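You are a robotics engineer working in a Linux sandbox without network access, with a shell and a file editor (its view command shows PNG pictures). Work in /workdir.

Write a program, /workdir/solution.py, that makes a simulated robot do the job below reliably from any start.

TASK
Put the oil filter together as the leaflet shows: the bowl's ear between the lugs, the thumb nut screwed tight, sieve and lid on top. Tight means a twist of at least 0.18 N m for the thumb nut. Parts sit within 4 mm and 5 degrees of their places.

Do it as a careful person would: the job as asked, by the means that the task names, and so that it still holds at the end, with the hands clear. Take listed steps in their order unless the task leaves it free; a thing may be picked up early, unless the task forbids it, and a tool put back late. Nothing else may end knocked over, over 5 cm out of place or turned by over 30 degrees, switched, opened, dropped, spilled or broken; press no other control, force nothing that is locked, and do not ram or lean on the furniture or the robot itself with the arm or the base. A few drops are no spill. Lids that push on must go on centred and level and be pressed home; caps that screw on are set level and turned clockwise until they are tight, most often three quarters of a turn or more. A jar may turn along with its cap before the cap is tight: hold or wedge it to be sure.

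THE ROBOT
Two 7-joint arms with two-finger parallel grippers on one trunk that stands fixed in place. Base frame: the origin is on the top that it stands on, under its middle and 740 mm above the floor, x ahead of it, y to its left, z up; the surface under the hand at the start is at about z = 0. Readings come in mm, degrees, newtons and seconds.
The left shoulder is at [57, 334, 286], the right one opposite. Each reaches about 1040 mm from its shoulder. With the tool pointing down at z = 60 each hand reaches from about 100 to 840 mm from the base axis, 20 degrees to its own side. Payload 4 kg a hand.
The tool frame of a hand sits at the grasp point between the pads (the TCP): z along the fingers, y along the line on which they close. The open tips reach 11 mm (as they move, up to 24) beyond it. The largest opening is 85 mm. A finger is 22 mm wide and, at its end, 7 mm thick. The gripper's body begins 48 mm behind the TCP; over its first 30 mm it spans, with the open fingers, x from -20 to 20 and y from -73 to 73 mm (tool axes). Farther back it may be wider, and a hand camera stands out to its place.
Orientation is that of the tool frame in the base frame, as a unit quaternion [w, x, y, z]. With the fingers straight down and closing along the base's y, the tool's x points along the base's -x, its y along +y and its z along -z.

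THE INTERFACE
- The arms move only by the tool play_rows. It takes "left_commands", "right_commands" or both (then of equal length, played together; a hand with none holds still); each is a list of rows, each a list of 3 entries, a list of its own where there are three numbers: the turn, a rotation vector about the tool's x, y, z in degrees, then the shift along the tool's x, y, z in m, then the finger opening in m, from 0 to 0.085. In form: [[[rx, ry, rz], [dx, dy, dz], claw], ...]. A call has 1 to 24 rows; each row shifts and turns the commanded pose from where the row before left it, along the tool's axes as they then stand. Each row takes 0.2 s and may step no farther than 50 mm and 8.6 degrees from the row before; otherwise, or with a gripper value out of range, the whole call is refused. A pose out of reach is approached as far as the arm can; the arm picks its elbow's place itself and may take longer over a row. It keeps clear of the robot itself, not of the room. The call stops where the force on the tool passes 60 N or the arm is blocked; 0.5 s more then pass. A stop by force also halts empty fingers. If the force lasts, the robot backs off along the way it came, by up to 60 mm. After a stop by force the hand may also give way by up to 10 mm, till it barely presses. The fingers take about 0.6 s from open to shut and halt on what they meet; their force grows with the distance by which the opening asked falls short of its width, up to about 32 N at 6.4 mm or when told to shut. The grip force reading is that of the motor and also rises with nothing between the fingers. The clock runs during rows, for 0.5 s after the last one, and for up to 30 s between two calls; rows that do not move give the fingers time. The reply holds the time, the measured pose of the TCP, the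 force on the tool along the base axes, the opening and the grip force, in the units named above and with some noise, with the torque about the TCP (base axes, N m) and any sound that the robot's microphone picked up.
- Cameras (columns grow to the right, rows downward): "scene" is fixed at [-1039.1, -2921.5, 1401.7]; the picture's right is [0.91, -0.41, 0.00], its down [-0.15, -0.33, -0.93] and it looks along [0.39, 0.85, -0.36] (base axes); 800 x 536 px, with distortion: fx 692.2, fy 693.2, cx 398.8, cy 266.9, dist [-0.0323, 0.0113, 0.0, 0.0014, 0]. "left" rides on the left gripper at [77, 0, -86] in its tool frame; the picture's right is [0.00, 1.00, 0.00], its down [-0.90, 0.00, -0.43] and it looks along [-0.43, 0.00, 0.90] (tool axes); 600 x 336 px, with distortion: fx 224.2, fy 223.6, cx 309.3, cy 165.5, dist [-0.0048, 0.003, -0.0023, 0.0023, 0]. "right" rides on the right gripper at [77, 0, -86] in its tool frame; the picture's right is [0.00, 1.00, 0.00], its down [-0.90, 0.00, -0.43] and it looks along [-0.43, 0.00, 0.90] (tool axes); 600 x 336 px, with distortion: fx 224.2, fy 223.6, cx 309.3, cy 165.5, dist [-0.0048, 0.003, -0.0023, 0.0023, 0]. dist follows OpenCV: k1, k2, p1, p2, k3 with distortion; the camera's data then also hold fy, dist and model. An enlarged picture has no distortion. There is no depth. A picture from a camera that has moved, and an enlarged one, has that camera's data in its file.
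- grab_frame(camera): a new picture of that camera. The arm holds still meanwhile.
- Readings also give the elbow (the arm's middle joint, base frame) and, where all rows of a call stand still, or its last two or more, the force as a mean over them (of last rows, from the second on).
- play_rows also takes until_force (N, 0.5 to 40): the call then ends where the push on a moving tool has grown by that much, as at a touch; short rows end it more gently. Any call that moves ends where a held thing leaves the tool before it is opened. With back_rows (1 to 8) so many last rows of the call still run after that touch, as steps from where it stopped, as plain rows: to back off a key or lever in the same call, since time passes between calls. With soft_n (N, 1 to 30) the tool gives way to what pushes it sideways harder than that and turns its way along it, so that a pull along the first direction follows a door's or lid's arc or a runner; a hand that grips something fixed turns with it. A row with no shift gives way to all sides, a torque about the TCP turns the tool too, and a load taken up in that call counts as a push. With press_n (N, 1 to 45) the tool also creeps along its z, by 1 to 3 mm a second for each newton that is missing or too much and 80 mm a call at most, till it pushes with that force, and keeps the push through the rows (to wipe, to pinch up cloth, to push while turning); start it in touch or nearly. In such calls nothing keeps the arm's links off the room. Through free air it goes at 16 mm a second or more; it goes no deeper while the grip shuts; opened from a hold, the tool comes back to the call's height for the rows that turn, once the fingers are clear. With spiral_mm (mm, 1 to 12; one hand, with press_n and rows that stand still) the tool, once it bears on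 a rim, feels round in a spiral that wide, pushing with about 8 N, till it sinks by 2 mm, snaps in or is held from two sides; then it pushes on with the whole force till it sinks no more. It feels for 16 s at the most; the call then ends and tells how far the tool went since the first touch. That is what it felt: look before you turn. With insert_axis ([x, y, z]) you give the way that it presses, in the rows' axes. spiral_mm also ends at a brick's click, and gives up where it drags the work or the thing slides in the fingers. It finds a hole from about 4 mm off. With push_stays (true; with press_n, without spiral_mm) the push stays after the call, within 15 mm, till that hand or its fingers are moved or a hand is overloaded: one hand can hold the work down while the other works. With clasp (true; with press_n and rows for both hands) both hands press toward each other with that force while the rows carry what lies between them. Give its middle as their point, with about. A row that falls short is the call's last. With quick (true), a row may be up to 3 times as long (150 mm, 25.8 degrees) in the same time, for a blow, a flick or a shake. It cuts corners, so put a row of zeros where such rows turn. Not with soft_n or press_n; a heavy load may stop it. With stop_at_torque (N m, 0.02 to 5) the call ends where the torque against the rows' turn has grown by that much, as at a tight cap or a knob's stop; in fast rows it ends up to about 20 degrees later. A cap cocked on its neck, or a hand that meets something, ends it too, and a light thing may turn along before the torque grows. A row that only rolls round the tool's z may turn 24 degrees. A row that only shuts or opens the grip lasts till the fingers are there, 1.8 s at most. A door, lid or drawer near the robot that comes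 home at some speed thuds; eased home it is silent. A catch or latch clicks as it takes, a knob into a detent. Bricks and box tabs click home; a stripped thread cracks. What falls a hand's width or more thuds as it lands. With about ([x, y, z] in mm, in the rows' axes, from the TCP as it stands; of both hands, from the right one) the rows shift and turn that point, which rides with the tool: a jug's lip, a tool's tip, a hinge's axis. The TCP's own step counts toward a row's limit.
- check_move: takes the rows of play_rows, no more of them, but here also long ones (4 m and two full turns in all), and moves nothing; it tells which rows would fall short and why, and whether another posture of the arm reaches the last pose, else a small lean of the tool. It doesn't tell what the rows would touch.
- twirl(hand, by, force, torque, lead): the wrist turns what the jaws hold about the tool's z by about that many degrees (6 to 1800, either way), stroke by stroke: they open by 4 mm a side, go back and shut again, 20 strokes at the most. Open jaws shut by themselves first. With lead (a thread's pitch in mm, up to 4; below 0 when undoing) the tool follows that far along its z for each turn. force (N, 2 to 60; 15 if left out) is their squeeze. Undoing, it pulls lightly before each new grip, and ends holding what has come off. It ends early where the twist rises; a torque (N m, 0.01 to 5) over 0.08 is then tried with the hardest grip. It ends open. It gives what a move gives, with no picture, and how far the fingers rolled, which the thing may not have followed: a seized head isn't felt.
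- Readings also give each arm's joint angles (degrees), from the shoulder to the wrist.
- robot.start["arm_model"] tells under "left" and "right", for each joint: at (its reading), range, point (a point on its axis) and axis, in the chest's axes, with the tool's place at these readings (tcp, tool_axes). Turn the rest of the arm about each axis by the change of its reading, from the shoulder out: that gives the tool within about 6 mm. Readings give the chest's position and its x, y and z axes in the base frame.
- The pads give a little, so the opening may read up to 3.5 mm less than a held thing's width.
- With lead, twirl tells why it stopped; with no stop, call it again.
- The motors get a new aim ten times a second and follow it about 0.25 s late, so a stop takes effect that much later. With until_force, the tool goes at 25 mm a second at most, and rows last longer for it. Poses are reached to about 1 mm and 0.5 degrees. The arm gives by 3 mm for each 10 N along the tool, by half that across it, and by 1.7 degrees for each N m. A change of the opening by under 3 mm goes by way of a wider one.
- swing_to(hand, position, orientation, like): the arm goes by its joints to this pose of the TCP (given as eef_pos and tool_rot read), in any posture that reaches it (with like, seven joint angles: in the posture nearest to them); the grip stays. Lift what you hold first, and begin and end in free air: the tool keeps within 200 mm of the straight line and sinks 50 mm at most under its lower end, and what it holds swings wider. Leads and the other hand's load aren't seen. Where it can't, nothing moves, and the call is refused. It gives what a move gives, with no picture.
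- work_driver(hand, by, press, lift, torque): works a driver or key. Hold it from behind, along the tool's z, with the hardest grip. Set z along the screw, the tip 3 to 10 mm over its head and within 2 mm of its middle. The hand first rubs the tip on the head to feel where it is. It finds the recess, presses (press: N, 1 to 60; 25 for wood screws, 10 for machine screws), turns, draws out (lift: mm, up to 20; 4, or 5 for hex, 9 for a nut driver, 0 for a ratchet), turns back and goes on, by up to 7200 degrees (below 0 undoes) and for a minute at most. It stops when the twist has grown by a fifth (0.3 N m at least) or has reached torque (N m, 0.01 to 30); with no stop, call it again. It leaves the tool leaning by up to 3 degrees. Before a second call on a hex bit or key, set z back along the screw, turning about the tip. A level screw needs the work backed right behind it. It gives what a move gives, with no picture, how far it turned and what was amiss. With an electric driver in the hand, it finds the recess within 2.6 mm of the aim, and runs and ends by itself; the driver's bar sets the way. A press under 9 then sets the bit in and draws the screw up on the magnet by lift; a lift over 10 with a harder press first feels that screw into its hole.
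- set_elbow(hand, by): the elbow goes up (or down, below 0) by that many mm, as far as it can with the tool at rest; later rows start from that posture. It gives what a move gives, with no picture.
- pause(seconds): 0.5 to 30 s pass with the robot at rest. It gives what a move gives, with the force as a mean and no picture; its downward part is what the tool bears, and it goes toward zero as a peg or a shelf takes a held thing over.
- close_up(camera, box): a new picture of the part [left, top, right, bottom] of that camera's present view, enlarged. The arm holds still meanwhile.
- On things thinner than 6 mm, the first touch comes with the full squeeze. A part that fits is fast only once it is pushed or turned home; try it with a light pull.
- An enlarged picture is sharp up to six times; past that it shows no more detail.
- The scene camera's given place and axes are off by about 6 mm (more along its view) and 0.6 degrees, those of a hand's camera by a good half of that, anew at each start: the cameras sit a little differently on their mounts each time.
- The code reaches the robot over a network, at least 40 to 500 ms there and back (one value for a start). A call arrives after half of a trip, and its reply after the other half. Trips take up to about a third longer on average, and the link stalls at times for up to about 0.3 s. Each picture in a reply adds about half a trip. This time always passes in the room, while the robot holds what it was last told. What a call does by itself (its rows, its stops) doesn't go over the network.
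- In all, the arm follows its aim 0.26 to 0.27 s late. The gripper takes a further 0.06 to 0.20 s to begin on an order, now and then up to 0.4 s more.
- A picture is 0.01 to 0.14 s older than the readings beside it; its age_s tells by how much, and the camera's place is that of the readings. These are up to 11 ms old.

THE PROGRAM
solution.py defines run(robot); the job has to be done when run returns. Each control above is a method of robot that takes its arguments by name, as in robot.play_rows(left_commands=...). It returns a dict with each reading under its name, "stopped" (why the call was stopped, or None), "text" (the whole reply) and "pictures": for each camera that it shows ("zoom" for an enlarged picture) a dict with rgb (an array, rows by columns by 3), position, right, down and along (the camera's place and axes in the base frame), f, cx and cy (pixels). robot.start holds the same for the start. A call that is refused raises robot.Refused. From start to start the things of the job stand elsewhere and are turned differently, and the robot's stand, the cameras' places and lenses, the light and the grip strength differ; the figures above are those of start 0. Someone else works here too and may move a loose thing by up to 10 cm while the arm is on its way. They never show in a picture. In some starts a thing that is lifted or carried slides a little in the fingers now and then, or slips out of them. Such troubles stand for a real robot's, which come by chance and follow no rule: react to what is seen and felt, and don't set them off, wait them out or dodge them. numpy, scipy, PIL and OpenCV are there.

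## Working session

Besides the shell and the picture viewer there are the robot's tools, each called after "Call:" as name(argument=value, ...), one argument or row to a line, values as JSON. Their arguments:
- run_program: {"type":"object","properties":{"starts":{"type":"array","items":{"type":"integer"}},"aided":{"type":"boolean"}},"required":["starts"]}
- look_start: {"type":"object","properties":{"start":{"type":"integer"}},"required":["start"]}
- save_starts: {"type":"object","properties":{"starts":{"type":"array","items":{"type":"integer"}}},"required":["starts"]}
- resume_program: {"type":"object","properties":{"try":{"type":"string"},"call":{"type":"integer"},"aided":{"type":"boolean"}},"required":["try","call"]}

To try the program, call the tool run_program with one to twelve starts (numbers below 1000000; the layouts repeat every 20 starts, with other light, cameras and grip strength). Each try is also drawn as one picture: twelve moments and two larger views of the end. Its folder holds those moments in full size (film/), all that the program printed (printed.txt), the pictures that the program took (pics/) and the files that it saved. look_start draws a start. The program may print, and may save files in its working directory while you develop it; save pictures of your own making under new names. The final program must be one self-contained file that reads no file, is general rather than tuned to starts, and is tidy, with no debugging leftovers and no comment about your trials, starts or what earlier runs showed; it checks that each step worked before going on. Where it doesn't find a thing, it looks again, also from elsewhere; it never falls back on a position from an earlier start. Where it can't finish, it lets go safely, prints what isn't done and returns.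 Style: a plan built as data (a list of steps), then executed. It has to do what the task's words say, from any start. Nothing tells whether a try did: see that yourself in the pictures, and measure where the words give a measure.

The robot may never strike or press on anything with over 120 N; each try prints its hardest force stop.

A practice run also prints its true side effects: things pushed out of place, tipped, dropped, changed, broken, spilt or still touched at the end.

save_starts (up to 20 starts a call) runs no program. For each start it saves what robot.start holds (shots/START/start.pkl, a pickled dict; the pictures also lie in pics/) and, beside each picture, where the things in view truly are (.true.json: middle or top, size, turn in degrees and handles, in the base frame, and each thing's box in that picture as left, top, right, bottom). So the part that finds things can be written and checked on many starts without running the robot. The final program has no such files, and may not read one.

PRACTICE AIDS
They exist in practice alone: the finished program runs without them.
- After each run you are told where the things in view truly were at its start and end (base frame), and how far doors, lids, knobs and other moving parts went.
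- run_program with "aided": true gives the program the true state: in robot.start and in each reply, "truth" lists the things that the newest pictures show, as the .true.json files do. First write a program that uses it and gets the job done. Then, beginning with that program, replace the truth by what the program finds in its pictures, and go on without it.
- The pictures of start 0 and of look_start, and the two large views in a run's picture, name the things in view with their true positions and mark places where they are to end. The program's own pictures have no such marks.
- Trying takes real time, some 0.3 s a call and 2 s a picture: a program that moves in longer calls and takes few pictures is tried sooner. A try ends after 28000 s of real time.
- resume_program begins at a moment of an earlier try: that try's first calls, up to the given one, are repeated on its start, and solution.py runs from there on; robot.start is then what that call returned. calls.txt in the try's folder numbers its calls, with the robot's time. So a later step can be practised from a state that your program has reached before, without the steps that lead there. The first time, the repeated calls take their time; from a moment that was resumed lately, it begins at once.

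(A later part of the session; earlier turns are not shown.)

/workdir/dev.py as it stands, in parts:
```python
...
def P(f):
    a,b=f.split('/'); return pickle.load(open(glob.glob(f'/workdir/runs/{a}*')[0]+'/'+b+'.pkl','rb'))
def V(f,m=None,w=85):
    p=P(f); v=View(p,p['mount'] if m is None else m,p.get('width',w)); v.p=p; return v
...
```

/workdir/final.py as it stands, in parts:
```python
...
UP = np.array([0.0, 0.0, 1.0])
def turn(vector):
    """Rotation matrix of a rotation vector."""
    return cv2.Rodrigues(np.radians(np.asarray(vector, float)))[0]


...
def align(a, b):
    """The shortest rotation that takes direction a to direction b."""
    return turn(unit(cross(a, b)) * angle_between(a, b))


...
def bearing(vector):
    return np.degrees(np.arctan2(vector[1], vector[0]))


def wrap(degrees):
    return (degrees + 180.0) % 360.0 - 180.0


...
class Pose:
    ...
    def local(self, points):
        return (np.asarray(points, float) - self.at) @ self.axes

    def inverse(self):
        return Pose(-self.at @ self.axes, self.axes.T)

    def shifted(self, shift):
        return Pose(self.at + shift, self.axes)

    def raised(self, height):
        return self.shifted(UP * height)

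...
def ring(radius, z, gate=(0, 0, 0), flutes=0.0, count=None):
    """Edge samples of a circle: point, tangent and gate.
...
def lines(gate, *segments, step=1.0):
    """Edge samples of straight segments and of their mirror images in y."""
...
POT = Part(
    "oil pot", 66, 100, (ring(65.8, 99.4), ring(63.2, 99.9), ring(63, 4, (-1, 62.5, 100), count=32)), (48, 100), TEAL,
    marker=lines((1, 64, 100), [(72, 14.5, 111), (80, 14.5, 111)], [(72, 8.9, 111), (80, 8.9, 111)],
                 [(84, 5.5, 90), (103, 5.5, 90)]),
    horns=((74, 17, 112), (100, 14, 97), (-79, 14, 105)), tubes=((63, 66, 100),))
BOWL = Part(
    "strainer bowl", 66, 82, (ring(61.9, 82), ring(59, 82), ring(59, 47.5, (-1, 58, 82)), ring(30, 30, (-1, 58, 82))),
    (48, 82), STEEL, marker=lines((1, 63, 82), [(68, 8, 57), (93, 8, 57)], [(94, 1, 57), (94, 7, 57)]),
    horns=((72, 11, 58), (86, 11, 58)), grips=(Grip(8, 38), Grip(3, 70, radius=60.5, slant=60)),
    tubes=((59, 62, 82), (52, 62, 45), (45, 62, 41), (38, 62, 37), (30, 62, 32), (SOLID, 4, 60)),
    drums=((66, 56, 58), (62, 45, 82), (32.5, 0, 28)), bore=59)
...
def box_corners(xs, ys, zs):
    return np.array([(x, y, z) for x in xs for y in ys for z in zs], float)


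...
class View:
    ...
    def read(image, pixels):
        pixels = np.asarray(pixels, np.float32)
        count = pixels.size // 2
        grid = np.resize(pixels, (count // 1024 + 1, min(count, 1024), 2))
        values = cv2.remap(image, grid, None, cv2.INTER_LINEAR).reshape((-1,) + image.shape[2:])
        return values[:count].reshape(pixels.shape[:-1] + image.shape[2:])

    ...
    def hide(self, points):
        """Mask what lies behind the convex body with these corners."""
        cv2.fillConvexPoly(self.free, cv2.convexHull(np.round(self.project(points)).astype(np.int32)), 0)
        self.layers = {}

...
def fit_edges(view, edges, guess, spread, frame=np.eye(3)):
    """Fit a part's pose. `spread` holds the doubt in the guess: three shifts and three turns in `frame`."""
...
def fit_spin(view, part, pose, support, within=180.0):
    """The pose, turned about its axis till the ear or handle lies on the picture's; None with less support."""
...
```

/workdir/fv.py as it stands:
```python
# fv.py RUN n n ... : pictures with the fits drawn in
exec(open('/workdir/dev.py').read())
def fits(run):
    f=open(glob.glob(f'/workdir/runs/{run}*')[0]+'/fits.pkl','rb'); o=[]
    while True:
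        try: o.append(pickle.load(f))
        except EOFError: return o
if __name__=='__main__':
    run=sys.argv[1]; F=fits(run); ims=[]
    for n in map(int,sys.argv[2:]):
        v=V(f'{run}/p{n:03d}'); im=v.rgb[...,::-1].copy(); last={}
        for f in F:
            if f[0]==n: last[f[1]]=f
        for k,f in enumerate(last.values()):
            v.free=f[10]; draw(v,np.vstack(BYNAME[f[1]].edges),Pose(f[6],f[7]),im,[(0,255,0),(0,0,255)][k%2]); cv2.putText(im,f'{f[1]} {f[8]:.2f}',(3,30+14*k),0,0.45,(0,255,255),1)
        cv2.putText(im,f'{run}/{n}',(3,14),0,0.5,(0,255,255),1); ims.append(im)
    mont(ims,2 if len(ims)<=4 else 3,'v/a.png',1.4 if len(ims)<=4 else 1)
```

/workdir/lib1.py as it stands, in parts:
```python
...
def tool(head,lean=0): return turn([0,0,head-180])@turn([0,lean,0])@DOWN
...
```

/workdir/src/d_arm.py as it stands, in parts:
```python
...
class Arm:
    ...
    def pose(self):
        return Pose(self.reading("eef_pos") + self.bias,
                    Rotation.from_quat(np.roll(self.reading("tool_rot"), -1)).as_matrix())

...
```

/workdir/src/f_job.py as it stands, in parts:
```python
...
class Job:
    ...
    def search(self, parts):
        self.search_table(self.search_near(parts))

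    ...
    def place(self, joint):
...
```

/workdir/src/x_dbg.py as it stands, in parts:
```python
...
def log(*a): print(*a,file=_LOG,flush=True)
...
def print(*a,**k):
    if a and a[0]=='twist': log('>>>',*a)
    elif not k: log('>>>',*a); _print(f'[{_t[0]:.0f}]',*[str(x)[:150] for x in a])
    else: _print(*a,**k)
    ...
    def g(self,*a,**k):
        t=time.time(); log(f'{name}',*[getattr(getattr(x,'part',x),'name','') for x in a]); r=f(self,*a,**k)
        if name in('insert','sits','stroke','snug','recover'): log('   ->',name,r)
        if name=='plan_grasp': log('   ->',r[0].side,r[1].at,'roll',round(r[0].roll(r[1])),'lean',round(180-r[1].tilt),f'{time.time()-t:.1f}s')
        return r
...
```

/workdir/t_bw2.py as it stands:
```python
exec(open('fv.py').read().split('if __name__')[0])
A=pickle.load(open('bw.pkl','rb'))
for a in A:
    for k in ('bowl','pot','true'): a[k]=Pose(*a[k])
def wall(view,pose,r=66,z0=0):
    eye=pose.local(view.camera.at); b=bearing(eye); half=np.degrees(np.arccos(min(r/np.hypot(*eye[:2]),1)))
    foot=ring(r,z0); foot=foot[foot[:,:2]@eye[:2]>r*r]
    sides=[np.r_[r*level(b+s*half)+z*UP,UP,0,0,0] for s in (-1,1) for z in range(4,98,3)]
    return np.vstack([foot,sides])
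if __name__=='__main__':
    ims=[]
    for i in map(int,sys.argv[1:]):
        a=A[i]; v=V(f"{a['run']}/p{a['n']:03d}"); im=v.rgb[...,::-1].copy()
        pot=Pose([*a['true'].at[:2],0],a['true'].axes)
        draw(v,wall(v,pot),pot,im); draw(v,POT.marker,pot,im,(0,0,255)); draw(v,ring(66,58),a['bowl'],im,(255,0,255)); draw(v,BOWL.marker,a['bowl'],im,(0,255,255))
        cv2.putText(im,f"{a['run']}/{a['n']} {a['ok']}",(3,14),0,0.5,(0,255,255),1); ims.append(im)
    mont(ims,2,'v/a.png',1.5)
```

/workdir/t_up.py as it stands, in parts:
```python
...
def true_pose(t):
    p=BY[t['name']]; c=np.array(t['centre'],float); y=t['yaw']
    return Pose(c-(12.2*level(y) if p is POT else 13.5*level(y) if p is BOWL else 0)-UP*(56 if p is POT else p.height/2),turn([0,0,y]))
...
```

View /workdir/v/a.png

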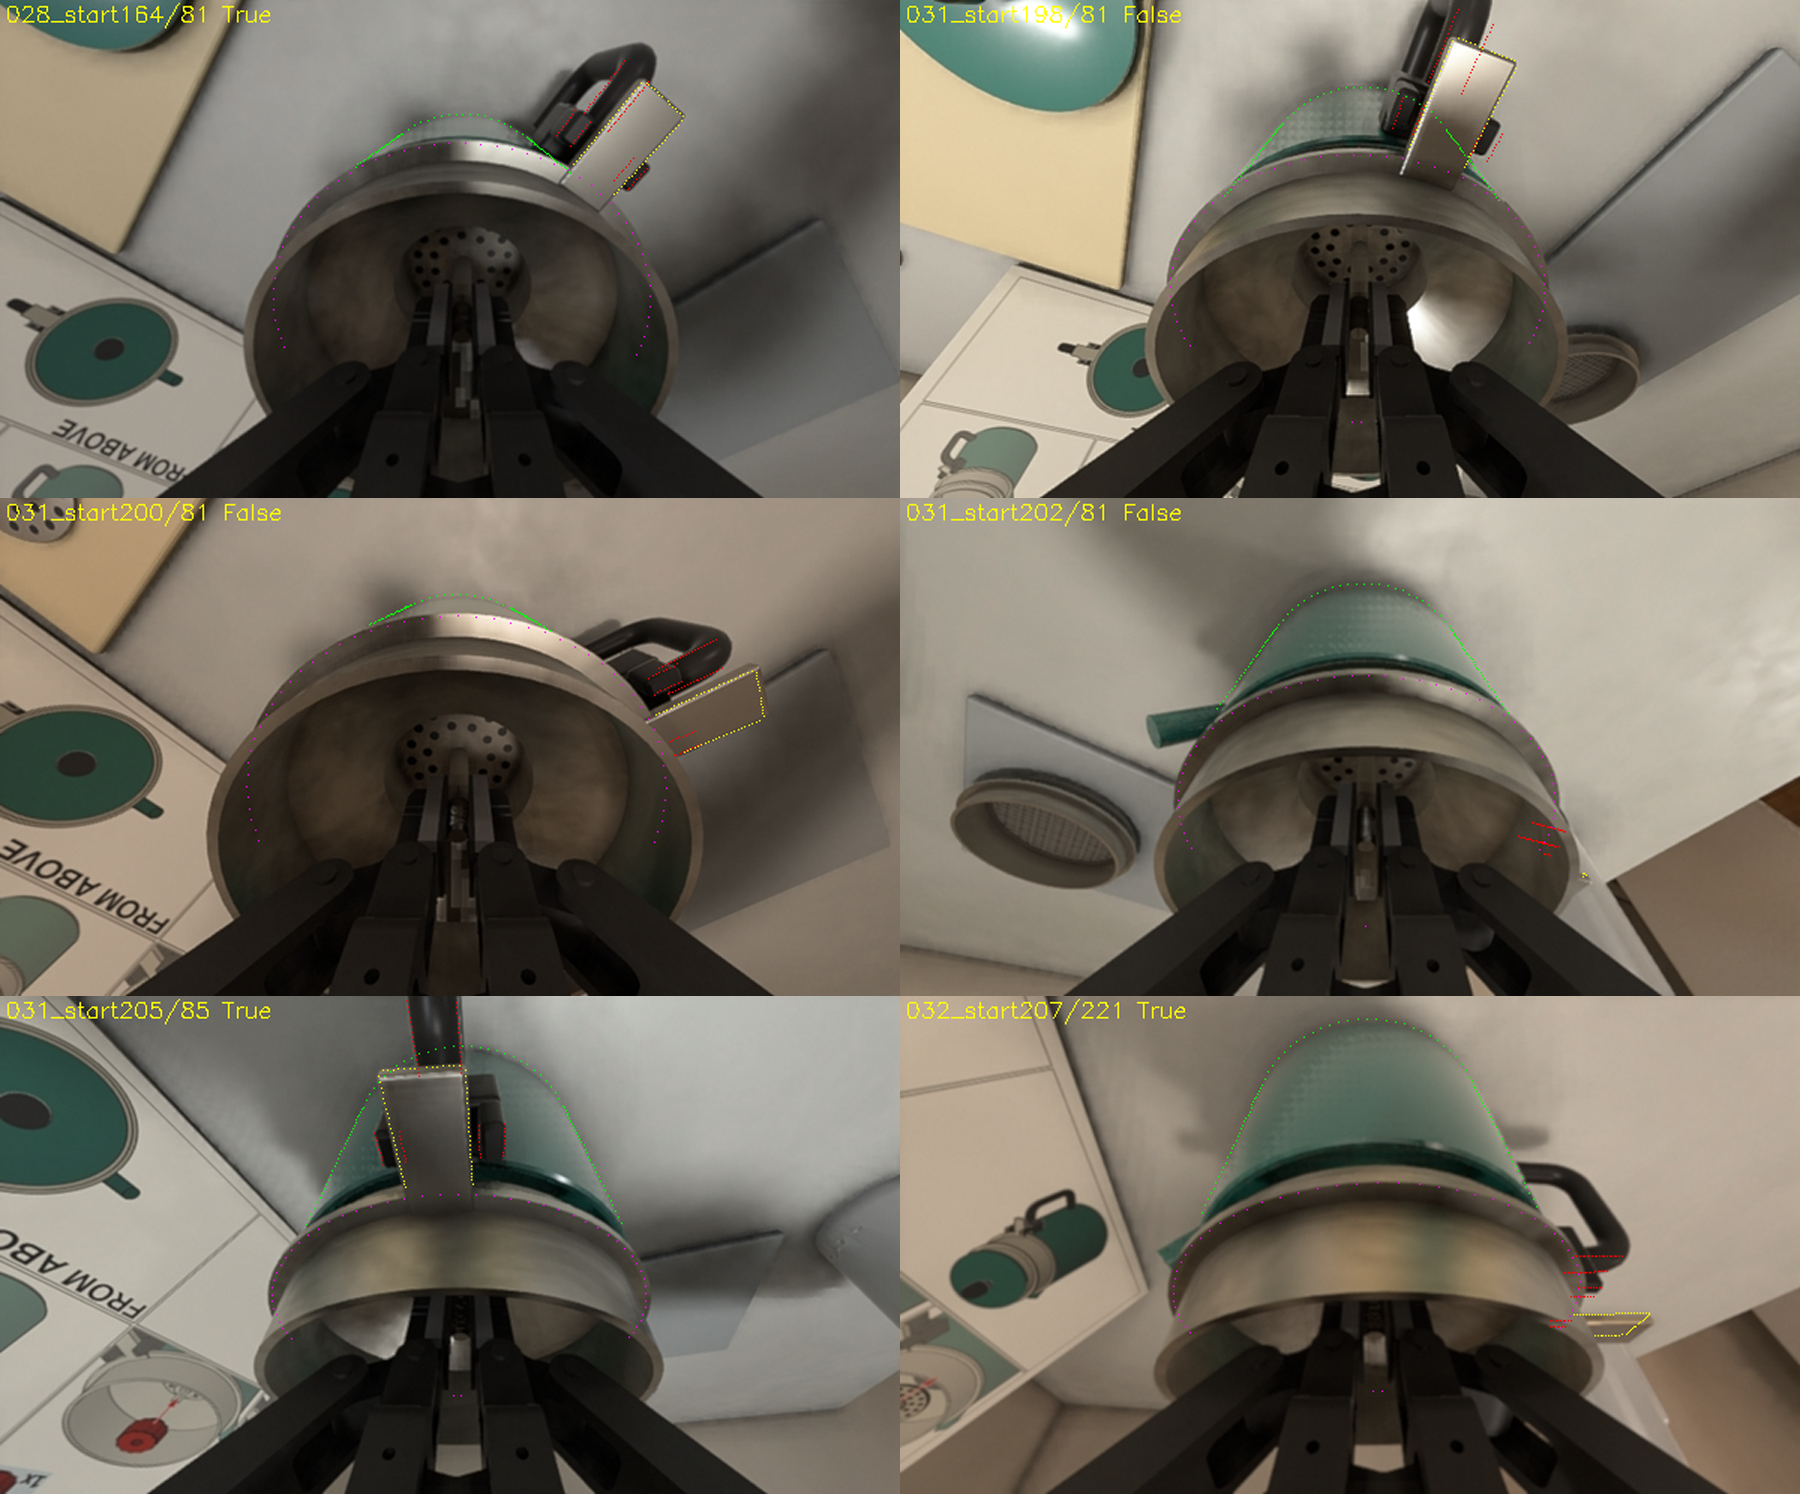

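```bash
cd /workdir && cat > t_bw3.py <<'E'
exec(open('t_bw2.py').read().split('if __name__')[0])
import multiprocessing as mp
FL=ring(66,57.8,(1,62.5,82))
def hide_held(v,pose):
    v.hide(pose.place(np.vstack([ring(67,55)[:,:3],ring(67,59)[:,:3],ring(63,82)[:,:3],ring(62.5,45)[:,:3]])))
    v.hide(pose.place(box_corners((60,95),(-8.6,8.6),(55.5,58.5))))
def one(a):
    v=V(f"{a['run']}/p{a['n']:03d}"); g=a['bowl']; frame=align(-v.tool.axis,g.axis)@v.tool.axes
    b=fit_edges(v,np.vstack([*BOWL.edges,FL]),g,[2,.7,2,1.5,3,0],frame)
    bp=fit_spin(v,BOWL,b.pose,support=.45,within=12) or b.pose
    hide_held(v,bp)
    p0=Pose([*a['pot'].at[:2],-0.5],a['pot'].axes)
    W=wall(v,p0); rim=ring(65.8,99.4); eye=p0.local(v.camera.at); rim=rim[rim[:,:2]@eye[:2]>66*66]
    f=fit_edges(v,np.vstack([W,POT.marker]),p0,[1.5,1.5,0.7,0,0,0.5])
    out=[]
    for B,Pp in ((a['bowl'],a['pot']),(bp,f.pose)):
        r=[]
        for d in (a['d1'],a['d2']):
            rel=Pp.inverse()@B.shifted(d); r+= [rel.at[0],rel.at[1],rel.place([76,0,57])[1]]
        out.append(r)
    return a['run'][4:],a['n'],a['ok'],np.array(out),f.support,f.seen,b.support,(b.pose.at-g.at),(a['bowl'].at+a['d2'])[2],a['true'].local(f.pose.at)
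if __name__=='__main__':
    cv2.setNumThreads(1)
    R=mp.Pool(4).map(one,A)
    np.set_printoptions(precision=1,sign=' ')
    for r in sorted(R,key=lambda r:(r[2],r[3][1,2])): print(r[0][5:],r[1],'T' if r[2] else 'F','old',r[3][0,:3],'new',r[3][1,:3],'end',r[3][1,3:],f'sup {r[4]:.2f} seen {r[5]:.2f} z {r[8]:.0f}',r[9][:2])
E
nproc; time python3 t_bw3.py
```

```text
2Traceback (most recent call last):
  File "/workdir/t_bw3.py", line 1, in <module>
    exec(open('t_bw2.py').read().split('if __name__')[0])
    ~~~~^^^^^^^^^^^^^^^^^^^^^^^^^^^^^^^^^^^^^^^^^^^^^^^^^
  File "<string>", line 1
    exec(open('fv.py').read().split('
                                    ^
SyntaxError: unterminated string literal (detected at line 1)

real	0m0.167s
user	0m0.091s
sys	0m0.006s
```

```bash
cd /workdir && sed -i "1s/.*/exec(open('t_bw2.py').read().rsplit('if __name__',1)[0])/; s/mp.Pool(4)/mp.Pool(2)/" t_bw3.py && time OMP_NUM_THREADS=1 python3 t_bw3.py
```

```text
173 144 F old [-0.3  1.7 -4. ] new [-0.2  0.1 -5.7] end [-0.9  0.3 -5.5] sup 0.62 seen 0.45 z 49 [ 0.9 -0.2]
173 117 F old [ 0.2  0.4 -2.6] new [ 0.1 -2.  -5.3] end [ 0.3 -1.5 -4.8] sup 0.64 seen 0.43 z 53 [ 0.8  0.2]
207 96 F old [-2.3 -2.1 -4.6] new [-3.7 -0.5 -3.4] end [-2.7 -0.4 -3.2] sup 0.49 seen 0.52 z 55 [ 1.1  0.9]
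207 125 F old [-1.8  0.1 -5.2] new [-0.9  2.8 -3.2] end [ 0.7  1.3 -4.7] sup 0.55 seen 0.55 z 50 [ 1.9 -0.2]
208 76 F old [ 0.5 -0.   0.1] new [ 0.6 -0.  -3.1] end [ 0.6  0.5 -2.6] sup 0.57 seen 0.85 z 52 [ 1.2 -0.5]
208 107 F old [-1.  -0.9  0. ] new [-0.4 -3.7 -2.7] end [ 0.4 -4.4 -3.5] sup 0.50 seen 0.86 z 54 [ 1.7  1.2]
168 116 F old [-0.8 -0.6 -0.4] new [-1.5 -3.6 -2.6] end [-1.2 -2.9 -1.8] sup 0.45 seen 0.89 z 55 [ 0.3  0.7]
207 206 F old [-1.6  0.3 -1.8] new [-1.4  2.  -2.4] end [-0.6  2.4 -2.1] sup 0.50 seen 0.78 z 49 [ 0.5  0.2]
208 98 F old [-1.9  1.3 -1.7] new [-1.  -0.7 -2.3] end [-0.9  0.2 -1.4] sup 0.55 seen 0.87 z 52 [ 1.8  0.5]
173 126 F old [ 0.2  0.3  0.1] new [ 0.1 -1.7 -2.2] end [ 0.3 -0.9 -1.4] sup 0.70 seen 0.43 z 43 [ 0.9 -0. ]
198 81 F old [ 1.9 -1.2 -1.2] new [ 4.1 -0.4 -1.3] end [ 4.8 -0.2 -1.2] sup 0.59 seen 0.64 z 50 [ 0.8  1.2]
200 81 F old [ 1.2 -0.   0.2] new [ 0.9  0.2 -1. ] end [ 0.5  0.2 -1. ] sup 0.50 seen 0.69 z 50 [-0.4 -1.3]
212 102 F old [ 1.1  2.1 -0.7] new [ 1.6  1.5 -0.6] end [ 1.9  1.  -1.2] sup 0.82 seen 0.47 z 52 [ 1.1  0.7]
208 165 F old [-0.9 -0.9  0.7] new [-0.1 -0.9 -0.4] end [ 0.2 -0.   0.4] sup 0.69 seen 0.74 z 48 [ 2.1 -0.9]
207 76 F old [-1.  -1.8 -1.7] new [-2.7  0.1 -0.3] end [-4.2  0.  -0.4] sup 0.60 seen 0.46 z 52 [ 1.1  1. ]
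207 186 F old [ 2.2  1.5  1.1] new [ 3.5  5.5  0.2] end [ 3.2  6.5  1.3] sup 0.55 seen 0.53 z 52 [-0.7 -1.2]
206 85 F old [-1.5  2.3  2.2] new [-1.1  2.   0.3] end [-0.2  2.4  0.8] sup 0.83 seen 0.69 z 54 [ 1.1 -0.4]
173 99 F old [-0.1 -0.7 -0.8] new [-0.3  1.2  1.5] end [-0.2  1.3  1.6] sup 0.51 seen 0.52 z 54 [ 1.5  0.1]
208 174 F old [-0.8 -0.   2.3] new [ 1.9 -1.7  1.5] end [ 1.6 -2.   1.2] sup 0.62 seen 0.78 z 48 [-0.4 -0.8]
212 82 F old [ 0.5  2.5  2.4] new [ 1.8  2.3  1.9] end [ 3.1  2.4  2. ] sup 0.85 seen 0.30 z 53 [ 0.4  0.1]
207 155 F old [ 1.2  0.9  1.2] new [ 1.8  0.3  2. ] end [ 3.   1.5  3.2] sup 0.47 seen 0.76 z 51 [ 0.7  0.3]
207 195 F old [ 0.2  2.7  5. ] new [ 0.4  4.4  2.1] end [ 0.3  2.7  0.4] sup 0.46 seen 0.66 z 52 [ 0.4  0.5]
207 105 F old [-1.   2.   2.1] new [-2.8  2.5  2.2] end [-3.9  2.4  2. ] sup 0.55 seen 0.51 z 50 [ 1.   1.1]
207 87 F old [-3.2 -2.1  0.8] new [-4.2 -0.3  2.3] end [-3.4  0.5  3.1] sup 0.51 seen 0.51 z 55 [ 0.7  0.9]
208 87 F old [-0.5 -0.2  2.3] new [-1.1 -1.7  2.4] end [-0.8 -2.1  2.1] sup 0.55 seen 0.88 z 51 [ 1.9  0.8]
206 94 F old [-1.6  2.   4.5] new [-1.   1.9  2.5] end [-1.2  2.2  2.8] sup 0.78 seen 0.58 z 55 [ 1.  -0.4]
173 108 F old [ 0.8  0.9  4.1] new [-0.4 -0.6  2.5] end [-0.3 -1.   2.1] sup 0.49 seen 0.48 z 49 [ 2.1  0.9]
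212 236 F old [ 0.6 -0.8 -0.2] new [ 0.7 -1.1  2.7] end [ 0.2 -1.4  2.3] sup 0.85 seen 0.60 z 49 [ 1.  3.]
198 93 F old [ 1.9  0.7  3.2] new [ 3.7  0.8  2.7] end [ 3.5  1.2  3. ] sup 0.75 seen 0.65 z 49 [ 0.2  1. ]
202 81 F old [-0.3  0.3  0.3] new [ 0.1  3.5  2.9] end [ 0.7  3.7  3.1] sup 0.66 seen 0.50 z 52 [ 0.6 -2.1]
200 91 F old [-0.3  0.1  2.6] new [ 0.9  0.9  3.2] end [ 1.1  1.2  3.4] sup 0.64 seen 0.81 z 48 [-0.2 -1.4]
212 91 F old [ 1.6  1.4  4.1] new [ 2.9  1.7  3.9] end [ 2.   1.3  3.6] sup 0.85 seen 0.35 z 53 [ 0.4 -0.2]
163 86 F old [ 2.6  0.2  1.3] new [ 0.4  2.4  4.1] end [-1.1  1.2  2.9] sup 0.64 seen 0.62 z 56 [-0.4  1. ]
173 135 F old [ 0.7  1.5  5.9] new [ 0.4 -0.1  4.1] end [ 0.3 -0.1  4.1] sup 0.64 seen 0.44 z 52 [ 1.1  0. ]
202 90 F old [ 0.5  0.3  2.1] new [ 0.8  3.   4.3] end [ 0.6  3.4  4.7] sup 0.69 seen 0.52 z 52 [ 0.7 -1.8]
212 245 F old [-0.7 -1.   2.2] new [-0.2 -1.5  5.2] end [ 1.3 -1.   5.7] sup 0.85 seen 0.58 z 49 [ 0.8  3.3]
207 114 F old [-2.2 -1.2  4. ] new [-1.5  0.6  6.1] end [-3.5  0.6  6.1] sup 0.52 seen 0.53 z 53 [ 1.5 -0. ]
200 100 T old [-1.6 -1.4 -4.1] new [-0.8  0.5 -3.7] end [-0.3  1.4 -2.8] sup 0.55 seen 0.87 z 44 [-0.5 -1.6]
214 99 T old [-0.6 -0.3 -0.4] new [ 0.2 -0.6 -3.1] end [ 0.  -0.8 -3.3] sup 0.90 seen 0.50 z 43 [-0.   1.6]
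212 254 T old [ 0.9  0.2 -2.6] new [ 3.3  0.5 -2.7] end [ 2.5  0.6 -2.6] sup 0.59 seen 0.62 z 44 [ 0.9  3.1]
166 84 T old [-0.5 -0.9 -1. ] new [-0.1 -0.8 -2.2] end [ 0.6 -2.  -3.4] sup 0.78 seen 0.66 z 43 [ 0.5 -0.8]
198 102 T old [ 0.3  2.  -0.4] new [ 2.4  1.3 -1.9] end [ 0.7  0.3 -2.9] sup 0.69 seen 0.66 z 43 [ 0.2  1. ]
206 103 T old [-0.9  1.9 -0.5] new [-0.2  2.  -1.7] end [-0.4  1.3 -2.4] sup 0.62 seen 0.85 z 44 [ 1.1 -0.5]
210 82 T old [-0.3 -2.9 -3.2] new [-0.3 -1.  -1.7] end [ 1.1  0.2 -0.4] sup 0.87 seen 0.51 z 44 [ 1.6 -0.4]
204 82 T old [ 0.2 -0.6 -1.1] new [ 2.  -1.1 -1.4] end [ 1.8 -1.7 -2. ] sup 0.71 seen 0.44 z 44 [-0.9  1.2]
195 77 T old [ 0.  -0.2 -0.3] new [ 0.1 -1.3 -1.2] end [-1.4 -1.8 -1.7] sup 0.80 seen 0.35 z 43 [ 0.3 -1.2]
216 78 T old [ 0.1 -1.1 -1. ] new [-0.  -0.1 -0.9] end [-0.3  0.  -0.7] sup 0.72 seen 0.80 z 44 [ 0.7  0.1]
170 82 T old [-0.6  0.   0.4] new [-0.  -0.9 -0.8] end [ 0.3  0.1  0.1] sup 0.82 seen 0.51 z 44 [ 1.1  0.4]
169 79 T old [-0.4  0.5  0.3] new [ 2.8  1.2 -0.7] end [ 3.2  0.7 -1.2] sup 0.70 seen 0.72 z 42 [-1.9  0.2]
213 80 T old [-2.7 -2.  -2.4] new [-4.5 -0.4 -0.7] end [-2.3 -0.7 -1. ] sup 0.56 seen 0.44 z 43 [ 2.8  0.4]
205 85 T old [ 0.9 -2.9 -2.9] new [ 1.6 -2.  -0.6] end [ 0.6 -1.9 -0.5] sup 0.72 seen 0.81 z 44 [-0.3  0.4]
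196 85 T old [ 1.4 -1.3 -0.9] new [ 0.7  0.1 -0.4] end [-0.6  0.9  0.4] sup 0.77 seen 0.66 z 43 [ 0.9 -0.3]
174 78 T old [-0.1 -0.4 -0.5] new [ 1.3  0.1 -0.4] end [ 1.6  0.2 -0.2] sup 0.74 seen 0.18 z 43 [-1.6  1.3]
207 221 T old [ 2.1  0.5  0.4] new [ 0.   0.4 -0.4] end [-1.1  0.9  0.2] sup 0.55 seen 0.80 z 42 [ 0.7  0.2]
171 141 T old [-0.3 -0.7 -0.8] new [ 0.6  0.2 -0.3] end [ 0.6 -0.2 -0.7] sup 0.77 seen 0.41 z 43 [-0.6 -0. ]
211 92 T old [-2.9 -1.3 -1.3] new [-4.2 -0.1 -0.2] end [-4.1  0.8  0.7] sup 0.58 seen 0.49 z 44 [ 0.8 -0.8]
194 81 T old [ 1.7 -1.3 -1.7] new [ 2.1 -0.  -0.1] end [ 2.3 -0.7 -0.8] sup 0.85 seen 0.29 z 43 [-0.8  1.7]
202 101 T old [ 1.8 -0.6 -2.7] new [ 1.9  2.8 -0.1] end [ 0.3  3.6  0.7] sup 0.69 seen 0.49 z 43 [ 0.4 -2. ]
217 82 T old [ 0.9 -1.  -0.4] new [ 1.1  0.1  0.4] end [ 0.9  0.2  0.5] sup 0.68 seen 0.58 z 43 [-0.2  0.1]
215 75 T old [ 0.3  1.2  0.8] new [ 0.7  0.3  0.5] end [ 0.1  0.8  0.9] sup 0.84 seen 0.48 z 43 [-0.3 -0.5]
201 78 T old [ 0.2  0.6  0.6] new [ 0.5  0.4  0.6] end [ 1.7  0.3  0.5] sup 0.89 seen 0.45 z 44 [ 0.3 -1.1]
167 74 T old [-0.2 -0.2 -0.1] new [-2.1  0.8  0.6] end [-0.4  1.5  1.2] sup 0.59 seen 0.50 z 43 [ 1.2  0.4]
172 97 T old [ 0.9 -0.4  0.4] new [ 0.1 -1.7  0.6] end [-0.6 -1.6  0.7] sup 0.62 seen 0.62 z 43 [ 0.3  0.8]
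165 104 T old [-0.1  0.8  0.2] new [-0.9  0.5  0.8] end [-1.   0.6  0.8] sup 0.58 seen 0.68 z 42 [-0.3 -0.6]
199 80 T old [-1.6  1.2  0.6] new [ 0.1  2.3  1. ] end [ 1.2  2.4  1.1] sup 0.47 seen 0.88 z 43 [-0.1 -0.3]
164 81 T old [-0.3  1.1  1. ] new [-0.7  2.2  1.1] end [-0.3  2.2  1. ] sup 0.65 seen 0.73 z 44 [ 1.  -0.9]
209 81 T old [-0.5  2.6  2.7] new [ 2.9  2.6  1.1] end [ 3.9  1.4 -0.1] sup 0.64 seen 0.67 z 43 [-1.2  0.5]
173 173 T old [ 0.7  1.4  1.1] new [ 0.9  1.6  1.6] end [-0.5  1.5  1.5] sup 0.74 seen 0.40 z 43 [ 0.4  1.3]
197 77 T old [ 0.6  0.2  1. ] new [ 0.7  1.   1.7] end [ 0.9  1.5  2.1] sup 0.74 seen 0.50 z 43 [ 0.8 -0.7]
208 206 T old [-0.4  1.6  0.3] new [ 1.7  0.9  1.8] end [ 0.6  0.3  1.2] sup 0.51 seen 0.79 z 42 [-0.2  0.1]
203 84 T old [ 1.4 -3.3 -2.9] new [ 2.3  1.7  2.4] end [ 2.9  1.   1.7] sup 0.69 seen 0.56 z 44 [ 0.1  0.7]
168 125 T old [-0.2 -0.1  2.3] new [-0.2 -1.2  3.5] end [-0.3 -1.7  3.1] sup 0.44 seen 0.89 z 43 [ 0.3  0.7]
163 96 T old [-0.3  0.6  3.6] new [ 2.5  0.4  3.6] end [ 2.3 -0.9  2.3] sup 0.70 seen 0.56 z 43 [-0.9  0.9]
real	1m30.609s
user	1m50.268s
sys	0m10.289s
```

```bash
cd /workdir && cat > t_bw4.py <<'E'
exec(open('fv.py').read().split('if __name__')[0])
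import re
np.set_printoptions(precision=1,sign=' ')
def vec(s): return np.array([float(x) for x in re.search(r'\[([^\]]*)\]',s).group(1).split()])
S=[];Lk=[];H=[]
for d in sorted(glob.glob('runs/029_*')+glob.glob('runs/030_*')):
    run=d[5:]; L=open(d+'/log.txt').read().split('\n'); F=fits(run)
    num=lambda i:int([re.search(r'#(\d+)',x).group(1) for x in L[:i] if 'close_up' in x][-1])
    def tr(n,name): return true_pose([t for t in P(f'{run}/p{n:03d}')['truth'] if t['name']==name][0])
    i=[k for k,l in enumerate(L) if l.startswith('pick strainer')][0]; n=num(i)
    f=[f for f in F if f[0]==n][-1]; T=tr(n,'oil pot'); T.at+=0.6*T.axes[:,0]
    s=f[6]-T.at; z0=f[6][2]; sp=float([x for x in L[:i] if 'spin oil pot' in x][-1].split()[-1])
    out=f'{run[9:]} study {s} {wrap(sp-T.spin):4.1f}'; S.append([*s,wrap(sp-T.spin)])
    ins=[k for k,l in enumerate(L) if l.startswith('insert strainer')]
    if ins:
        n=num(ins[0]); f=[f for f in F if f[1]=='oil pot' and f[0]<n][-1]; v=V(f'{run}/p{f[0]:03d}'); T=tr(f[0],'oil pot'); T.at+=0.6*T.axes[:,0]
        sight=f[6]+100*UP-v.camera.at; at=f[6]+sight*(z0-f[6][2])/sight[2]; Lk.append([*(at-T.at)[:2],*(f[6]-T.at)[:2]])
        b=[f for f in F if f[0]==n][-1]; B=tr(n,'strainer bowl'); v=V(f'{run}/p{n:03d}'); h=turn([0,0,bearing(v.tool.axes[:,0])])
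        hs=[x for x in L[:ins[0]] if 'spin strainer' in x][-1].split()[-1]; bs=Pose(b[6],b[7]).spin if hs=='None' else float(hs)
        e=Pose(b[6],b[7]).place([0,0,41])-B.raised(41).at; H.append([*(h.T@e),wrap(bs-B.spin),*(e-(at-T.at))[:2],*(e-s)[:2]])
        out+=f' look {(at-T.at)[:2]} raw {(f[6]-T.at)} held {e} tool {(h.T@e)[:2]} spin {wrap(bs-B.spin):4.1f} {hs!="None"} seen {b[9]:.2f} '+[x for x in L[ins[0]:] if x.startswith(('   -> insert','>>>'))][0][-5:]
    print(out)
np.set_printoptions(precision=2)
for A in S,Lk,H: print(np.mean(A,0),np.std(A,0))
E
python3 t_bw4.py
```

```text
175 study [ 0.2 -0.2 -0.1]  0.4 look [ 0.3  0. ] raw [ 0.3 -0.7 -1.1] held [-0.4  0.4 -0.5] tool [-0.2  0.5] spin -0.2 True seen 0.51  True
176 study [-0.  -0.6 -1.4]  0.3 look [-0.1 -1.4] raw [ 0.6 -1.7 -2.3] held [ 0.  -0.1 -1.5] tool [ 0.   0.1] spin -0.4 True seen 0.51  True
177 study [ 0.4 -0.5  0.6]  0.1 look [-1.2 -0.8] raw [-0.6 -1.1 -0.1] held [-0.3 -1.2 -0.1] tool [ 1.   0.6] spin -0.9 True seen 0.50  True
178 study [-0.5 -0.8  0.7]  0.3 look [-1.6 -0.9] raw [-1.  -1.3 -0.1] held [ 0.4 -1.3 -0.3] tool [ 0.3  1.4] spin -0.8 True seen 0.43  True
179 study [ 0.3 -0.2  0. ]  0.2 look [-0.4 -0.7] raw [-0.2  0.1 -1. ] held [ 0.9 -0.3 -0.5] tool [-0.9  0.4] spin -0.3 True seen 0.49  True
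180 study [ 1.7  0.3 -1.4] -0.0 look [ 1.3 -1.2] raw [ 2.3 -1.6 -2.9] held [ 1.2 -0.6 -0.8] tool [-0.3  1.3] spin -1.3 True seen 0.48  True
181 study [-0.8 -0.7  0.8]  0.4 look [ 0.1  1. ] raw [-0.   0.5  0.2] held [-0.   0.2 -0.2] tool [ 0.   0.2] spin -0.3 True seen 0.49  True
182 study [ 0.6 -1.  -0.3] -0.3 look [ 1.4 -0.7] raw [-0.1 -0.9 -2. ] held [ 0.1 -0.4 -1.2] tool [ 0.4 -0.2] spin -0.5 False seen 0.42  True
183 study [ 0.1 -0.2 -0.5]  0.4 look [-0.7 -0.7] raw [ 0.2 -0.9 -1.5] held [ 0.1 -0.3 -0.7] tool [ 0.   0.3] spin  0.6 True seen 0.40  True
184 study [-0.5 -0.  -1.3] -0.4 look [-0.6 -0.5] raw [-0.  -0.8 -2.2] held [-0.5  0.5 -0.8] tool [ 0.1 -0.7] spin -1.4 True seen 0.49  True
185 study [ 1.  -1.2 -0.9] -0.1
186 study [ 1.1 -1.5 -1. ]  0.2 look [ 1.  -1.4] raw [ 0.8 -1.3 -1.3] held [ 0.7 -1.3 -0.8] tool [ 1.3  0.8] spin -1.6 False seen 0.49 False
153 study [ 0.7 -0.2 -1.5] -0.0 look [ 0.9 -0.2] raw [ 0.4 -0.4 -2.3] held [ 0.7  1.1 -0.7] tool [-0.5  1.2] spin -0.3 True seen 0.55  True
158 study [ 0.2 -0.8 -1.1]  0.2 look [ 0.1 -1.1] raw [ 0.6 -1.5 -1.8] held [ 0.6  0.5 -1. ] tool [-0.8 -0.1] spin -0.9 True seen 0.42  True
177 study [ 0.2 -0.7  0. ]  0.1 look [-0.9 -0.4] raw [-0.2 -0.7 -0.9] held [-0.3 -0.4 -0.9] tool [ 0.5  0. ] spin  0.3 True seen 0.50  True
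183 study [ 0.  -0.2 -0.1]  0.4 look [-0.5 -0.4] raw [ 0.2 -0.7 -0.9] held [-0.9 -0.1 -0.8] tool [ 0.7 -0.7] spin  0.3 True seen 0.47  True
185 study [ 1.1 -1.3 -0.5] -0.1 look [ 1.  -0.2] raw [ 0.8 -0.5  0. ] held [ 0.4 -0.4  0.5] tool [ 0.5  0.2] spin -1.1 True seen 0.49 False
187 study [-0.   0.5  0.8]  0.5 look [ 0.6  0.9] raw [-0.2 -0.3 -0.7] held [-0.9 -0.3 -1.2] tool [-0.8 -0.4] spin  0.6 False seen 0.42  True
188 study [ 0.5 -1.2  0.1]  0.5 look [ 0.8 -1.5] raw [ 0.4 -1.3 -0.3] held [-0.6 -1.  -1.7] tool [ 1.  -0.6] spin  5.8 True seen 0.26 False
189 study [-0.2 -0.2  0. ] -0.3 look [ 0.8 -0. ] raw [-0.5 -0.2 -1.5] held [-1.  -0.1 -0.7] tool [-0.5 -0.9] spin -1.5 True seen 0.42 False
190 study [ 0.6  0.   0.4]  0.4 look [ 0.6  0.2] raw [ 0.6  0.2  0.4] held [ 0.8 -0.7 -0.4] tool [-1.  -0.5] spin  0.5 True seen 0.50  True
191 study [ 1.6  0.1  1.7] -0.4 look [ 1.3  0.6] raw [ 1.2  0.9  2.2] held [ 0.2  0.4  0.8] tool [-0.1 -0.4] spin  0.3 True seen 0.56  True
192 study [-0.1  0.8  0.5]  0.6 look [ 0.9  1.2] raw [ 0.   0.1 -1.3] held [-0.3  0.5 -0.3] tool [-0.5  0.3] spin -0.1 True seen 0.50  True
193 study [-0.2 -0.5  0.3]  0.0 look [-0.8  0.1] raw [-0.5 -0.1 -0.2] held [-0.2  0.1  0.5] tool [ 0.2  0.2] spin -0.0 False seen 0.43  True
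[ 0.34 -0.42 -0.18  0.14] [ 0.63  0.57  0.83  0.3 ]
[ 0.19 -0.35  0.22 -0.61] [ 0.85  0.76  0.68  0.69]
[ 0.02  0.13 -0.58 -0.14 -0.17  0.15 -0.29  0.19] [ 0.62  0.62  0.59  1.43  0.94  0.7   0.59  0.62]
```

```bash
cd /workdir && cat > t_ear.py <<'E'
exec(open('fv.py').read().split('if __name__')[0])
import multiprocessing as mp, dataclasses
FL=ring(66,57.8,(1,62.5,82))
def mk(z,w=8): return dataclasses.replace(BOWL,marker=lines((1,63,82),[(68,w,z),(93,w,z)],[(94,1,z),(94,7,z)]))
VAR=[mk(57),mk(58),mk(58.7)]
def one(d):
    run=d[5:]; F=fits(run); out=[]; seen=set()
    for f in F[::-1]:
        if f[1]=='strainer bowl' and f[8]>0.55 and f[0] not in seen:
            seen.add(f[0]); p=P(f'{run}/p{f[0]:03d}')
            if not p['hold'] or p['hold'][0]!='strainer bowl' or abs(p['hold'][1][1])>20 or len(out)>=3: continue
            t=[t for t in p['truth'] if t['name']=='strainer bowl']
            if not t or t[0]['tilt']>5: continue
            T=true_pose(t[0]); v=V(f'{run}/p{f[0]:03d}'); g=Pose(f[6],f[7]); frame=align(-v.tool.axis,g.axis)@v.tool.axes
            g2=fit_edges(v,np.vstack([*BOWL.edges,FL]),Pose(f[2],f[3]),f[4]+[0],f[5]); h=turn([0,0,bearing(v.tool.axes[:,0])])
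            r=[]
            for G in (g,g2.pose):
                r+=list(h.T@(G.place([0,0,41])-T.raised(41).at))
                for B in VAR:
                    s=fit_spin(v,B,G,support=.45,within=12); r.append(wrap(s.spin-T.spin) if s else np.nan)
            out.append([wrap(T.spin-bearing(v.tool.axes[:,0])),f[9],g2.support-f[8],*r])
    return out
if __name__=='__main__':
    cv2.setNumThreads(1)
    R=np.array(sum(mp.Pool(2).map(one,sorted(glob.glob('runs/029_*')+glob.glob('runs/030_*'))),[])); np.save('ear.npy',R)
    for lo,hi in ((-180,-100),(-100,-50),(-50,-15),(-15,15),(15,50),(50,100),(100,180)):
        k=(R[:,0]>=lo)&(R[:,0]<hi)
        if k.any(): print(lo,hi,k.sum(),np.isfinite(R[k,6:9]).sum(0),'med',np.nanmedian(R[k,2:],0))
    print('sd',np.nanstd(R[:,3:],0)); k=R[:,1]<0.4; print(k.sum(),np.nanstd(R[k,3:],0),np.nanmean(R[k,3:],0))
E
time OMP_NUM_THREADS=1 python3 t_ear.py 2>&1 | grep -v Warn
```

```text
  if k.any(): print(lo,hi,k.sum(),np.isfinite(R[k,6:9]).sum(0),'med',np.nanmedian(R[k,2:],0))
-180 -100 6 [0 0 0] med [-0.16 -0.5  -0.2  -0.79   nan   nan   nan  0.26 -0.16 -1.1    nan   nan   nan]
-100 -50 6 [2 2 3] med [-0.12  0.44  1.01 -0.88 -1.32 -0.75 -0.33  0.47  1.   -0.9  -1.33 -0.76 -0.34]
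-50 -15 27 [25 27 27] med [-0.11  0.04  0.08 -0.85 -0.57 -0.27  0.05  0.05  0.08 -0.82 -0.74 -0.2   0.09]
-15 15 22 [22 21 21] med [-0.1  -0.07  0.04 -0.45  0.05  0.22  0.06 -0.08  0.04 -0.35  0.12  0.16  0.24]
15 50 6 [6 6 4] med [-0.19  0.22  0.13 -0.6   0.98  0.44 -0.48  0.8   0.11 -0.93  1.18  0.7   0.23]
100 180 3 [0 0 0] med [-0.2   0.11  0.73  0.22   nan   nan   nan  0.55  0.68 -0.22   nan   nan   nan]
sd [0.64 0.62 0.6  0.94 0.67 0.56 0.73 0.62 0.73 1.02 0.72 0.64]
13 [0.77 0.58 0.46 1.47 0.95 0.54 0.96 0.66 1.13 2.06 1.15 0.94] [-0.1   0.05 -1.   -0.32 -0.13 -0.45  0.44  0.09 -0.86 -0.54 -0.25 -0.24]
real	1m48.218s
user	2m44.236s
sys	0m11.897s
```

```bash
cd /workdir; ls; wc -l src/*.py; cat mk.sh; cat sub.py
```

```text
__pycache__
bw.pkl
dev.py
e1.py
e10.py
e11.py
e12.py
e13.py
e2.py
e3.py
e4.py
e5.py
e6.py
e7.py
e8.py
e9.py
ear.npy
final.py
fv.py
geo.py
held.py
lg.sh
lib0.py
lib1.py
mk.sh
mont.py
mounts.pkl
pics
pv.py
runs
shots
solution.py
src
src_bak1
src_bak2
src_bak3
src_bak4
src_bak5
start0
sub.py
t_a.py
t_any.py
t_any2.py
t_any3.py
t_b.py
t_bias.py
t_bw.py
t_bw2.py
t_bw3.py
t_bw4.py
t_c.py
t_cal.py
t_col.py
t_d.py
t_drop.py
t_e.py
t_ear.py
t_f.py
t_fit.py
t_flip.py
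t_flip2.py
t_g.py
t_heap.py
t_heap2.py
t_ins.py
t_lf.py
t_lf2.py
t_m.py
t_m1.py
t_miss.py
t_n2.py
t_nut.py
t_nutins.py
t_off.py
t_p.py
t_pot.py
t_pot2.py
t_rz.py
t_rz2.py
t_rz3.py
t_sits.py
t_sits2.py
t_slip.py
t_spin.py
t_spin2.py
t_spin3.py
t_step.py
t_tip.py
t_tip2.py
t_tip3.py
t_up.py
t_w.py
tab.py
v
  111 src/a_base.py
  150 src/b_parts.py
  383 src/c_view.py
  228 src/d_arm.py
  110 src/e_room.py
  704 src/f_job.py
   65 src/x_dbg.py
   34 src/y_drop.py
 1785 total
#!/bin/bash
cd /workdir; cat src/a_base.py src/b_parts.py src/c_view.py src/d_arm.py src/e_room.py src/f_job.py > final.py
if [ "$1" = final ]; then cp final.py solution.py; else cat final.py src/x_dbg.py "$@" > solution.py; fi
python3 -m py_compile solution.py
def sub(f,a,b):
    f='/workdir/src/'+f.removesuffix('.py')+'.py'; s=open(f).read(); assert s.count(a)==1,(f,s.count(a),a); open(f,'w').write(s.replace(a,b))
def between(f,a,b,new):
    f='/workdir/src/'+f.removesuffix('.py')+'.py'; s=open(f).read(); i=s.index(a); j=s.index(b,i) if b else len(s); open(f,'w').write(s[:i]+new+s[j:])
```

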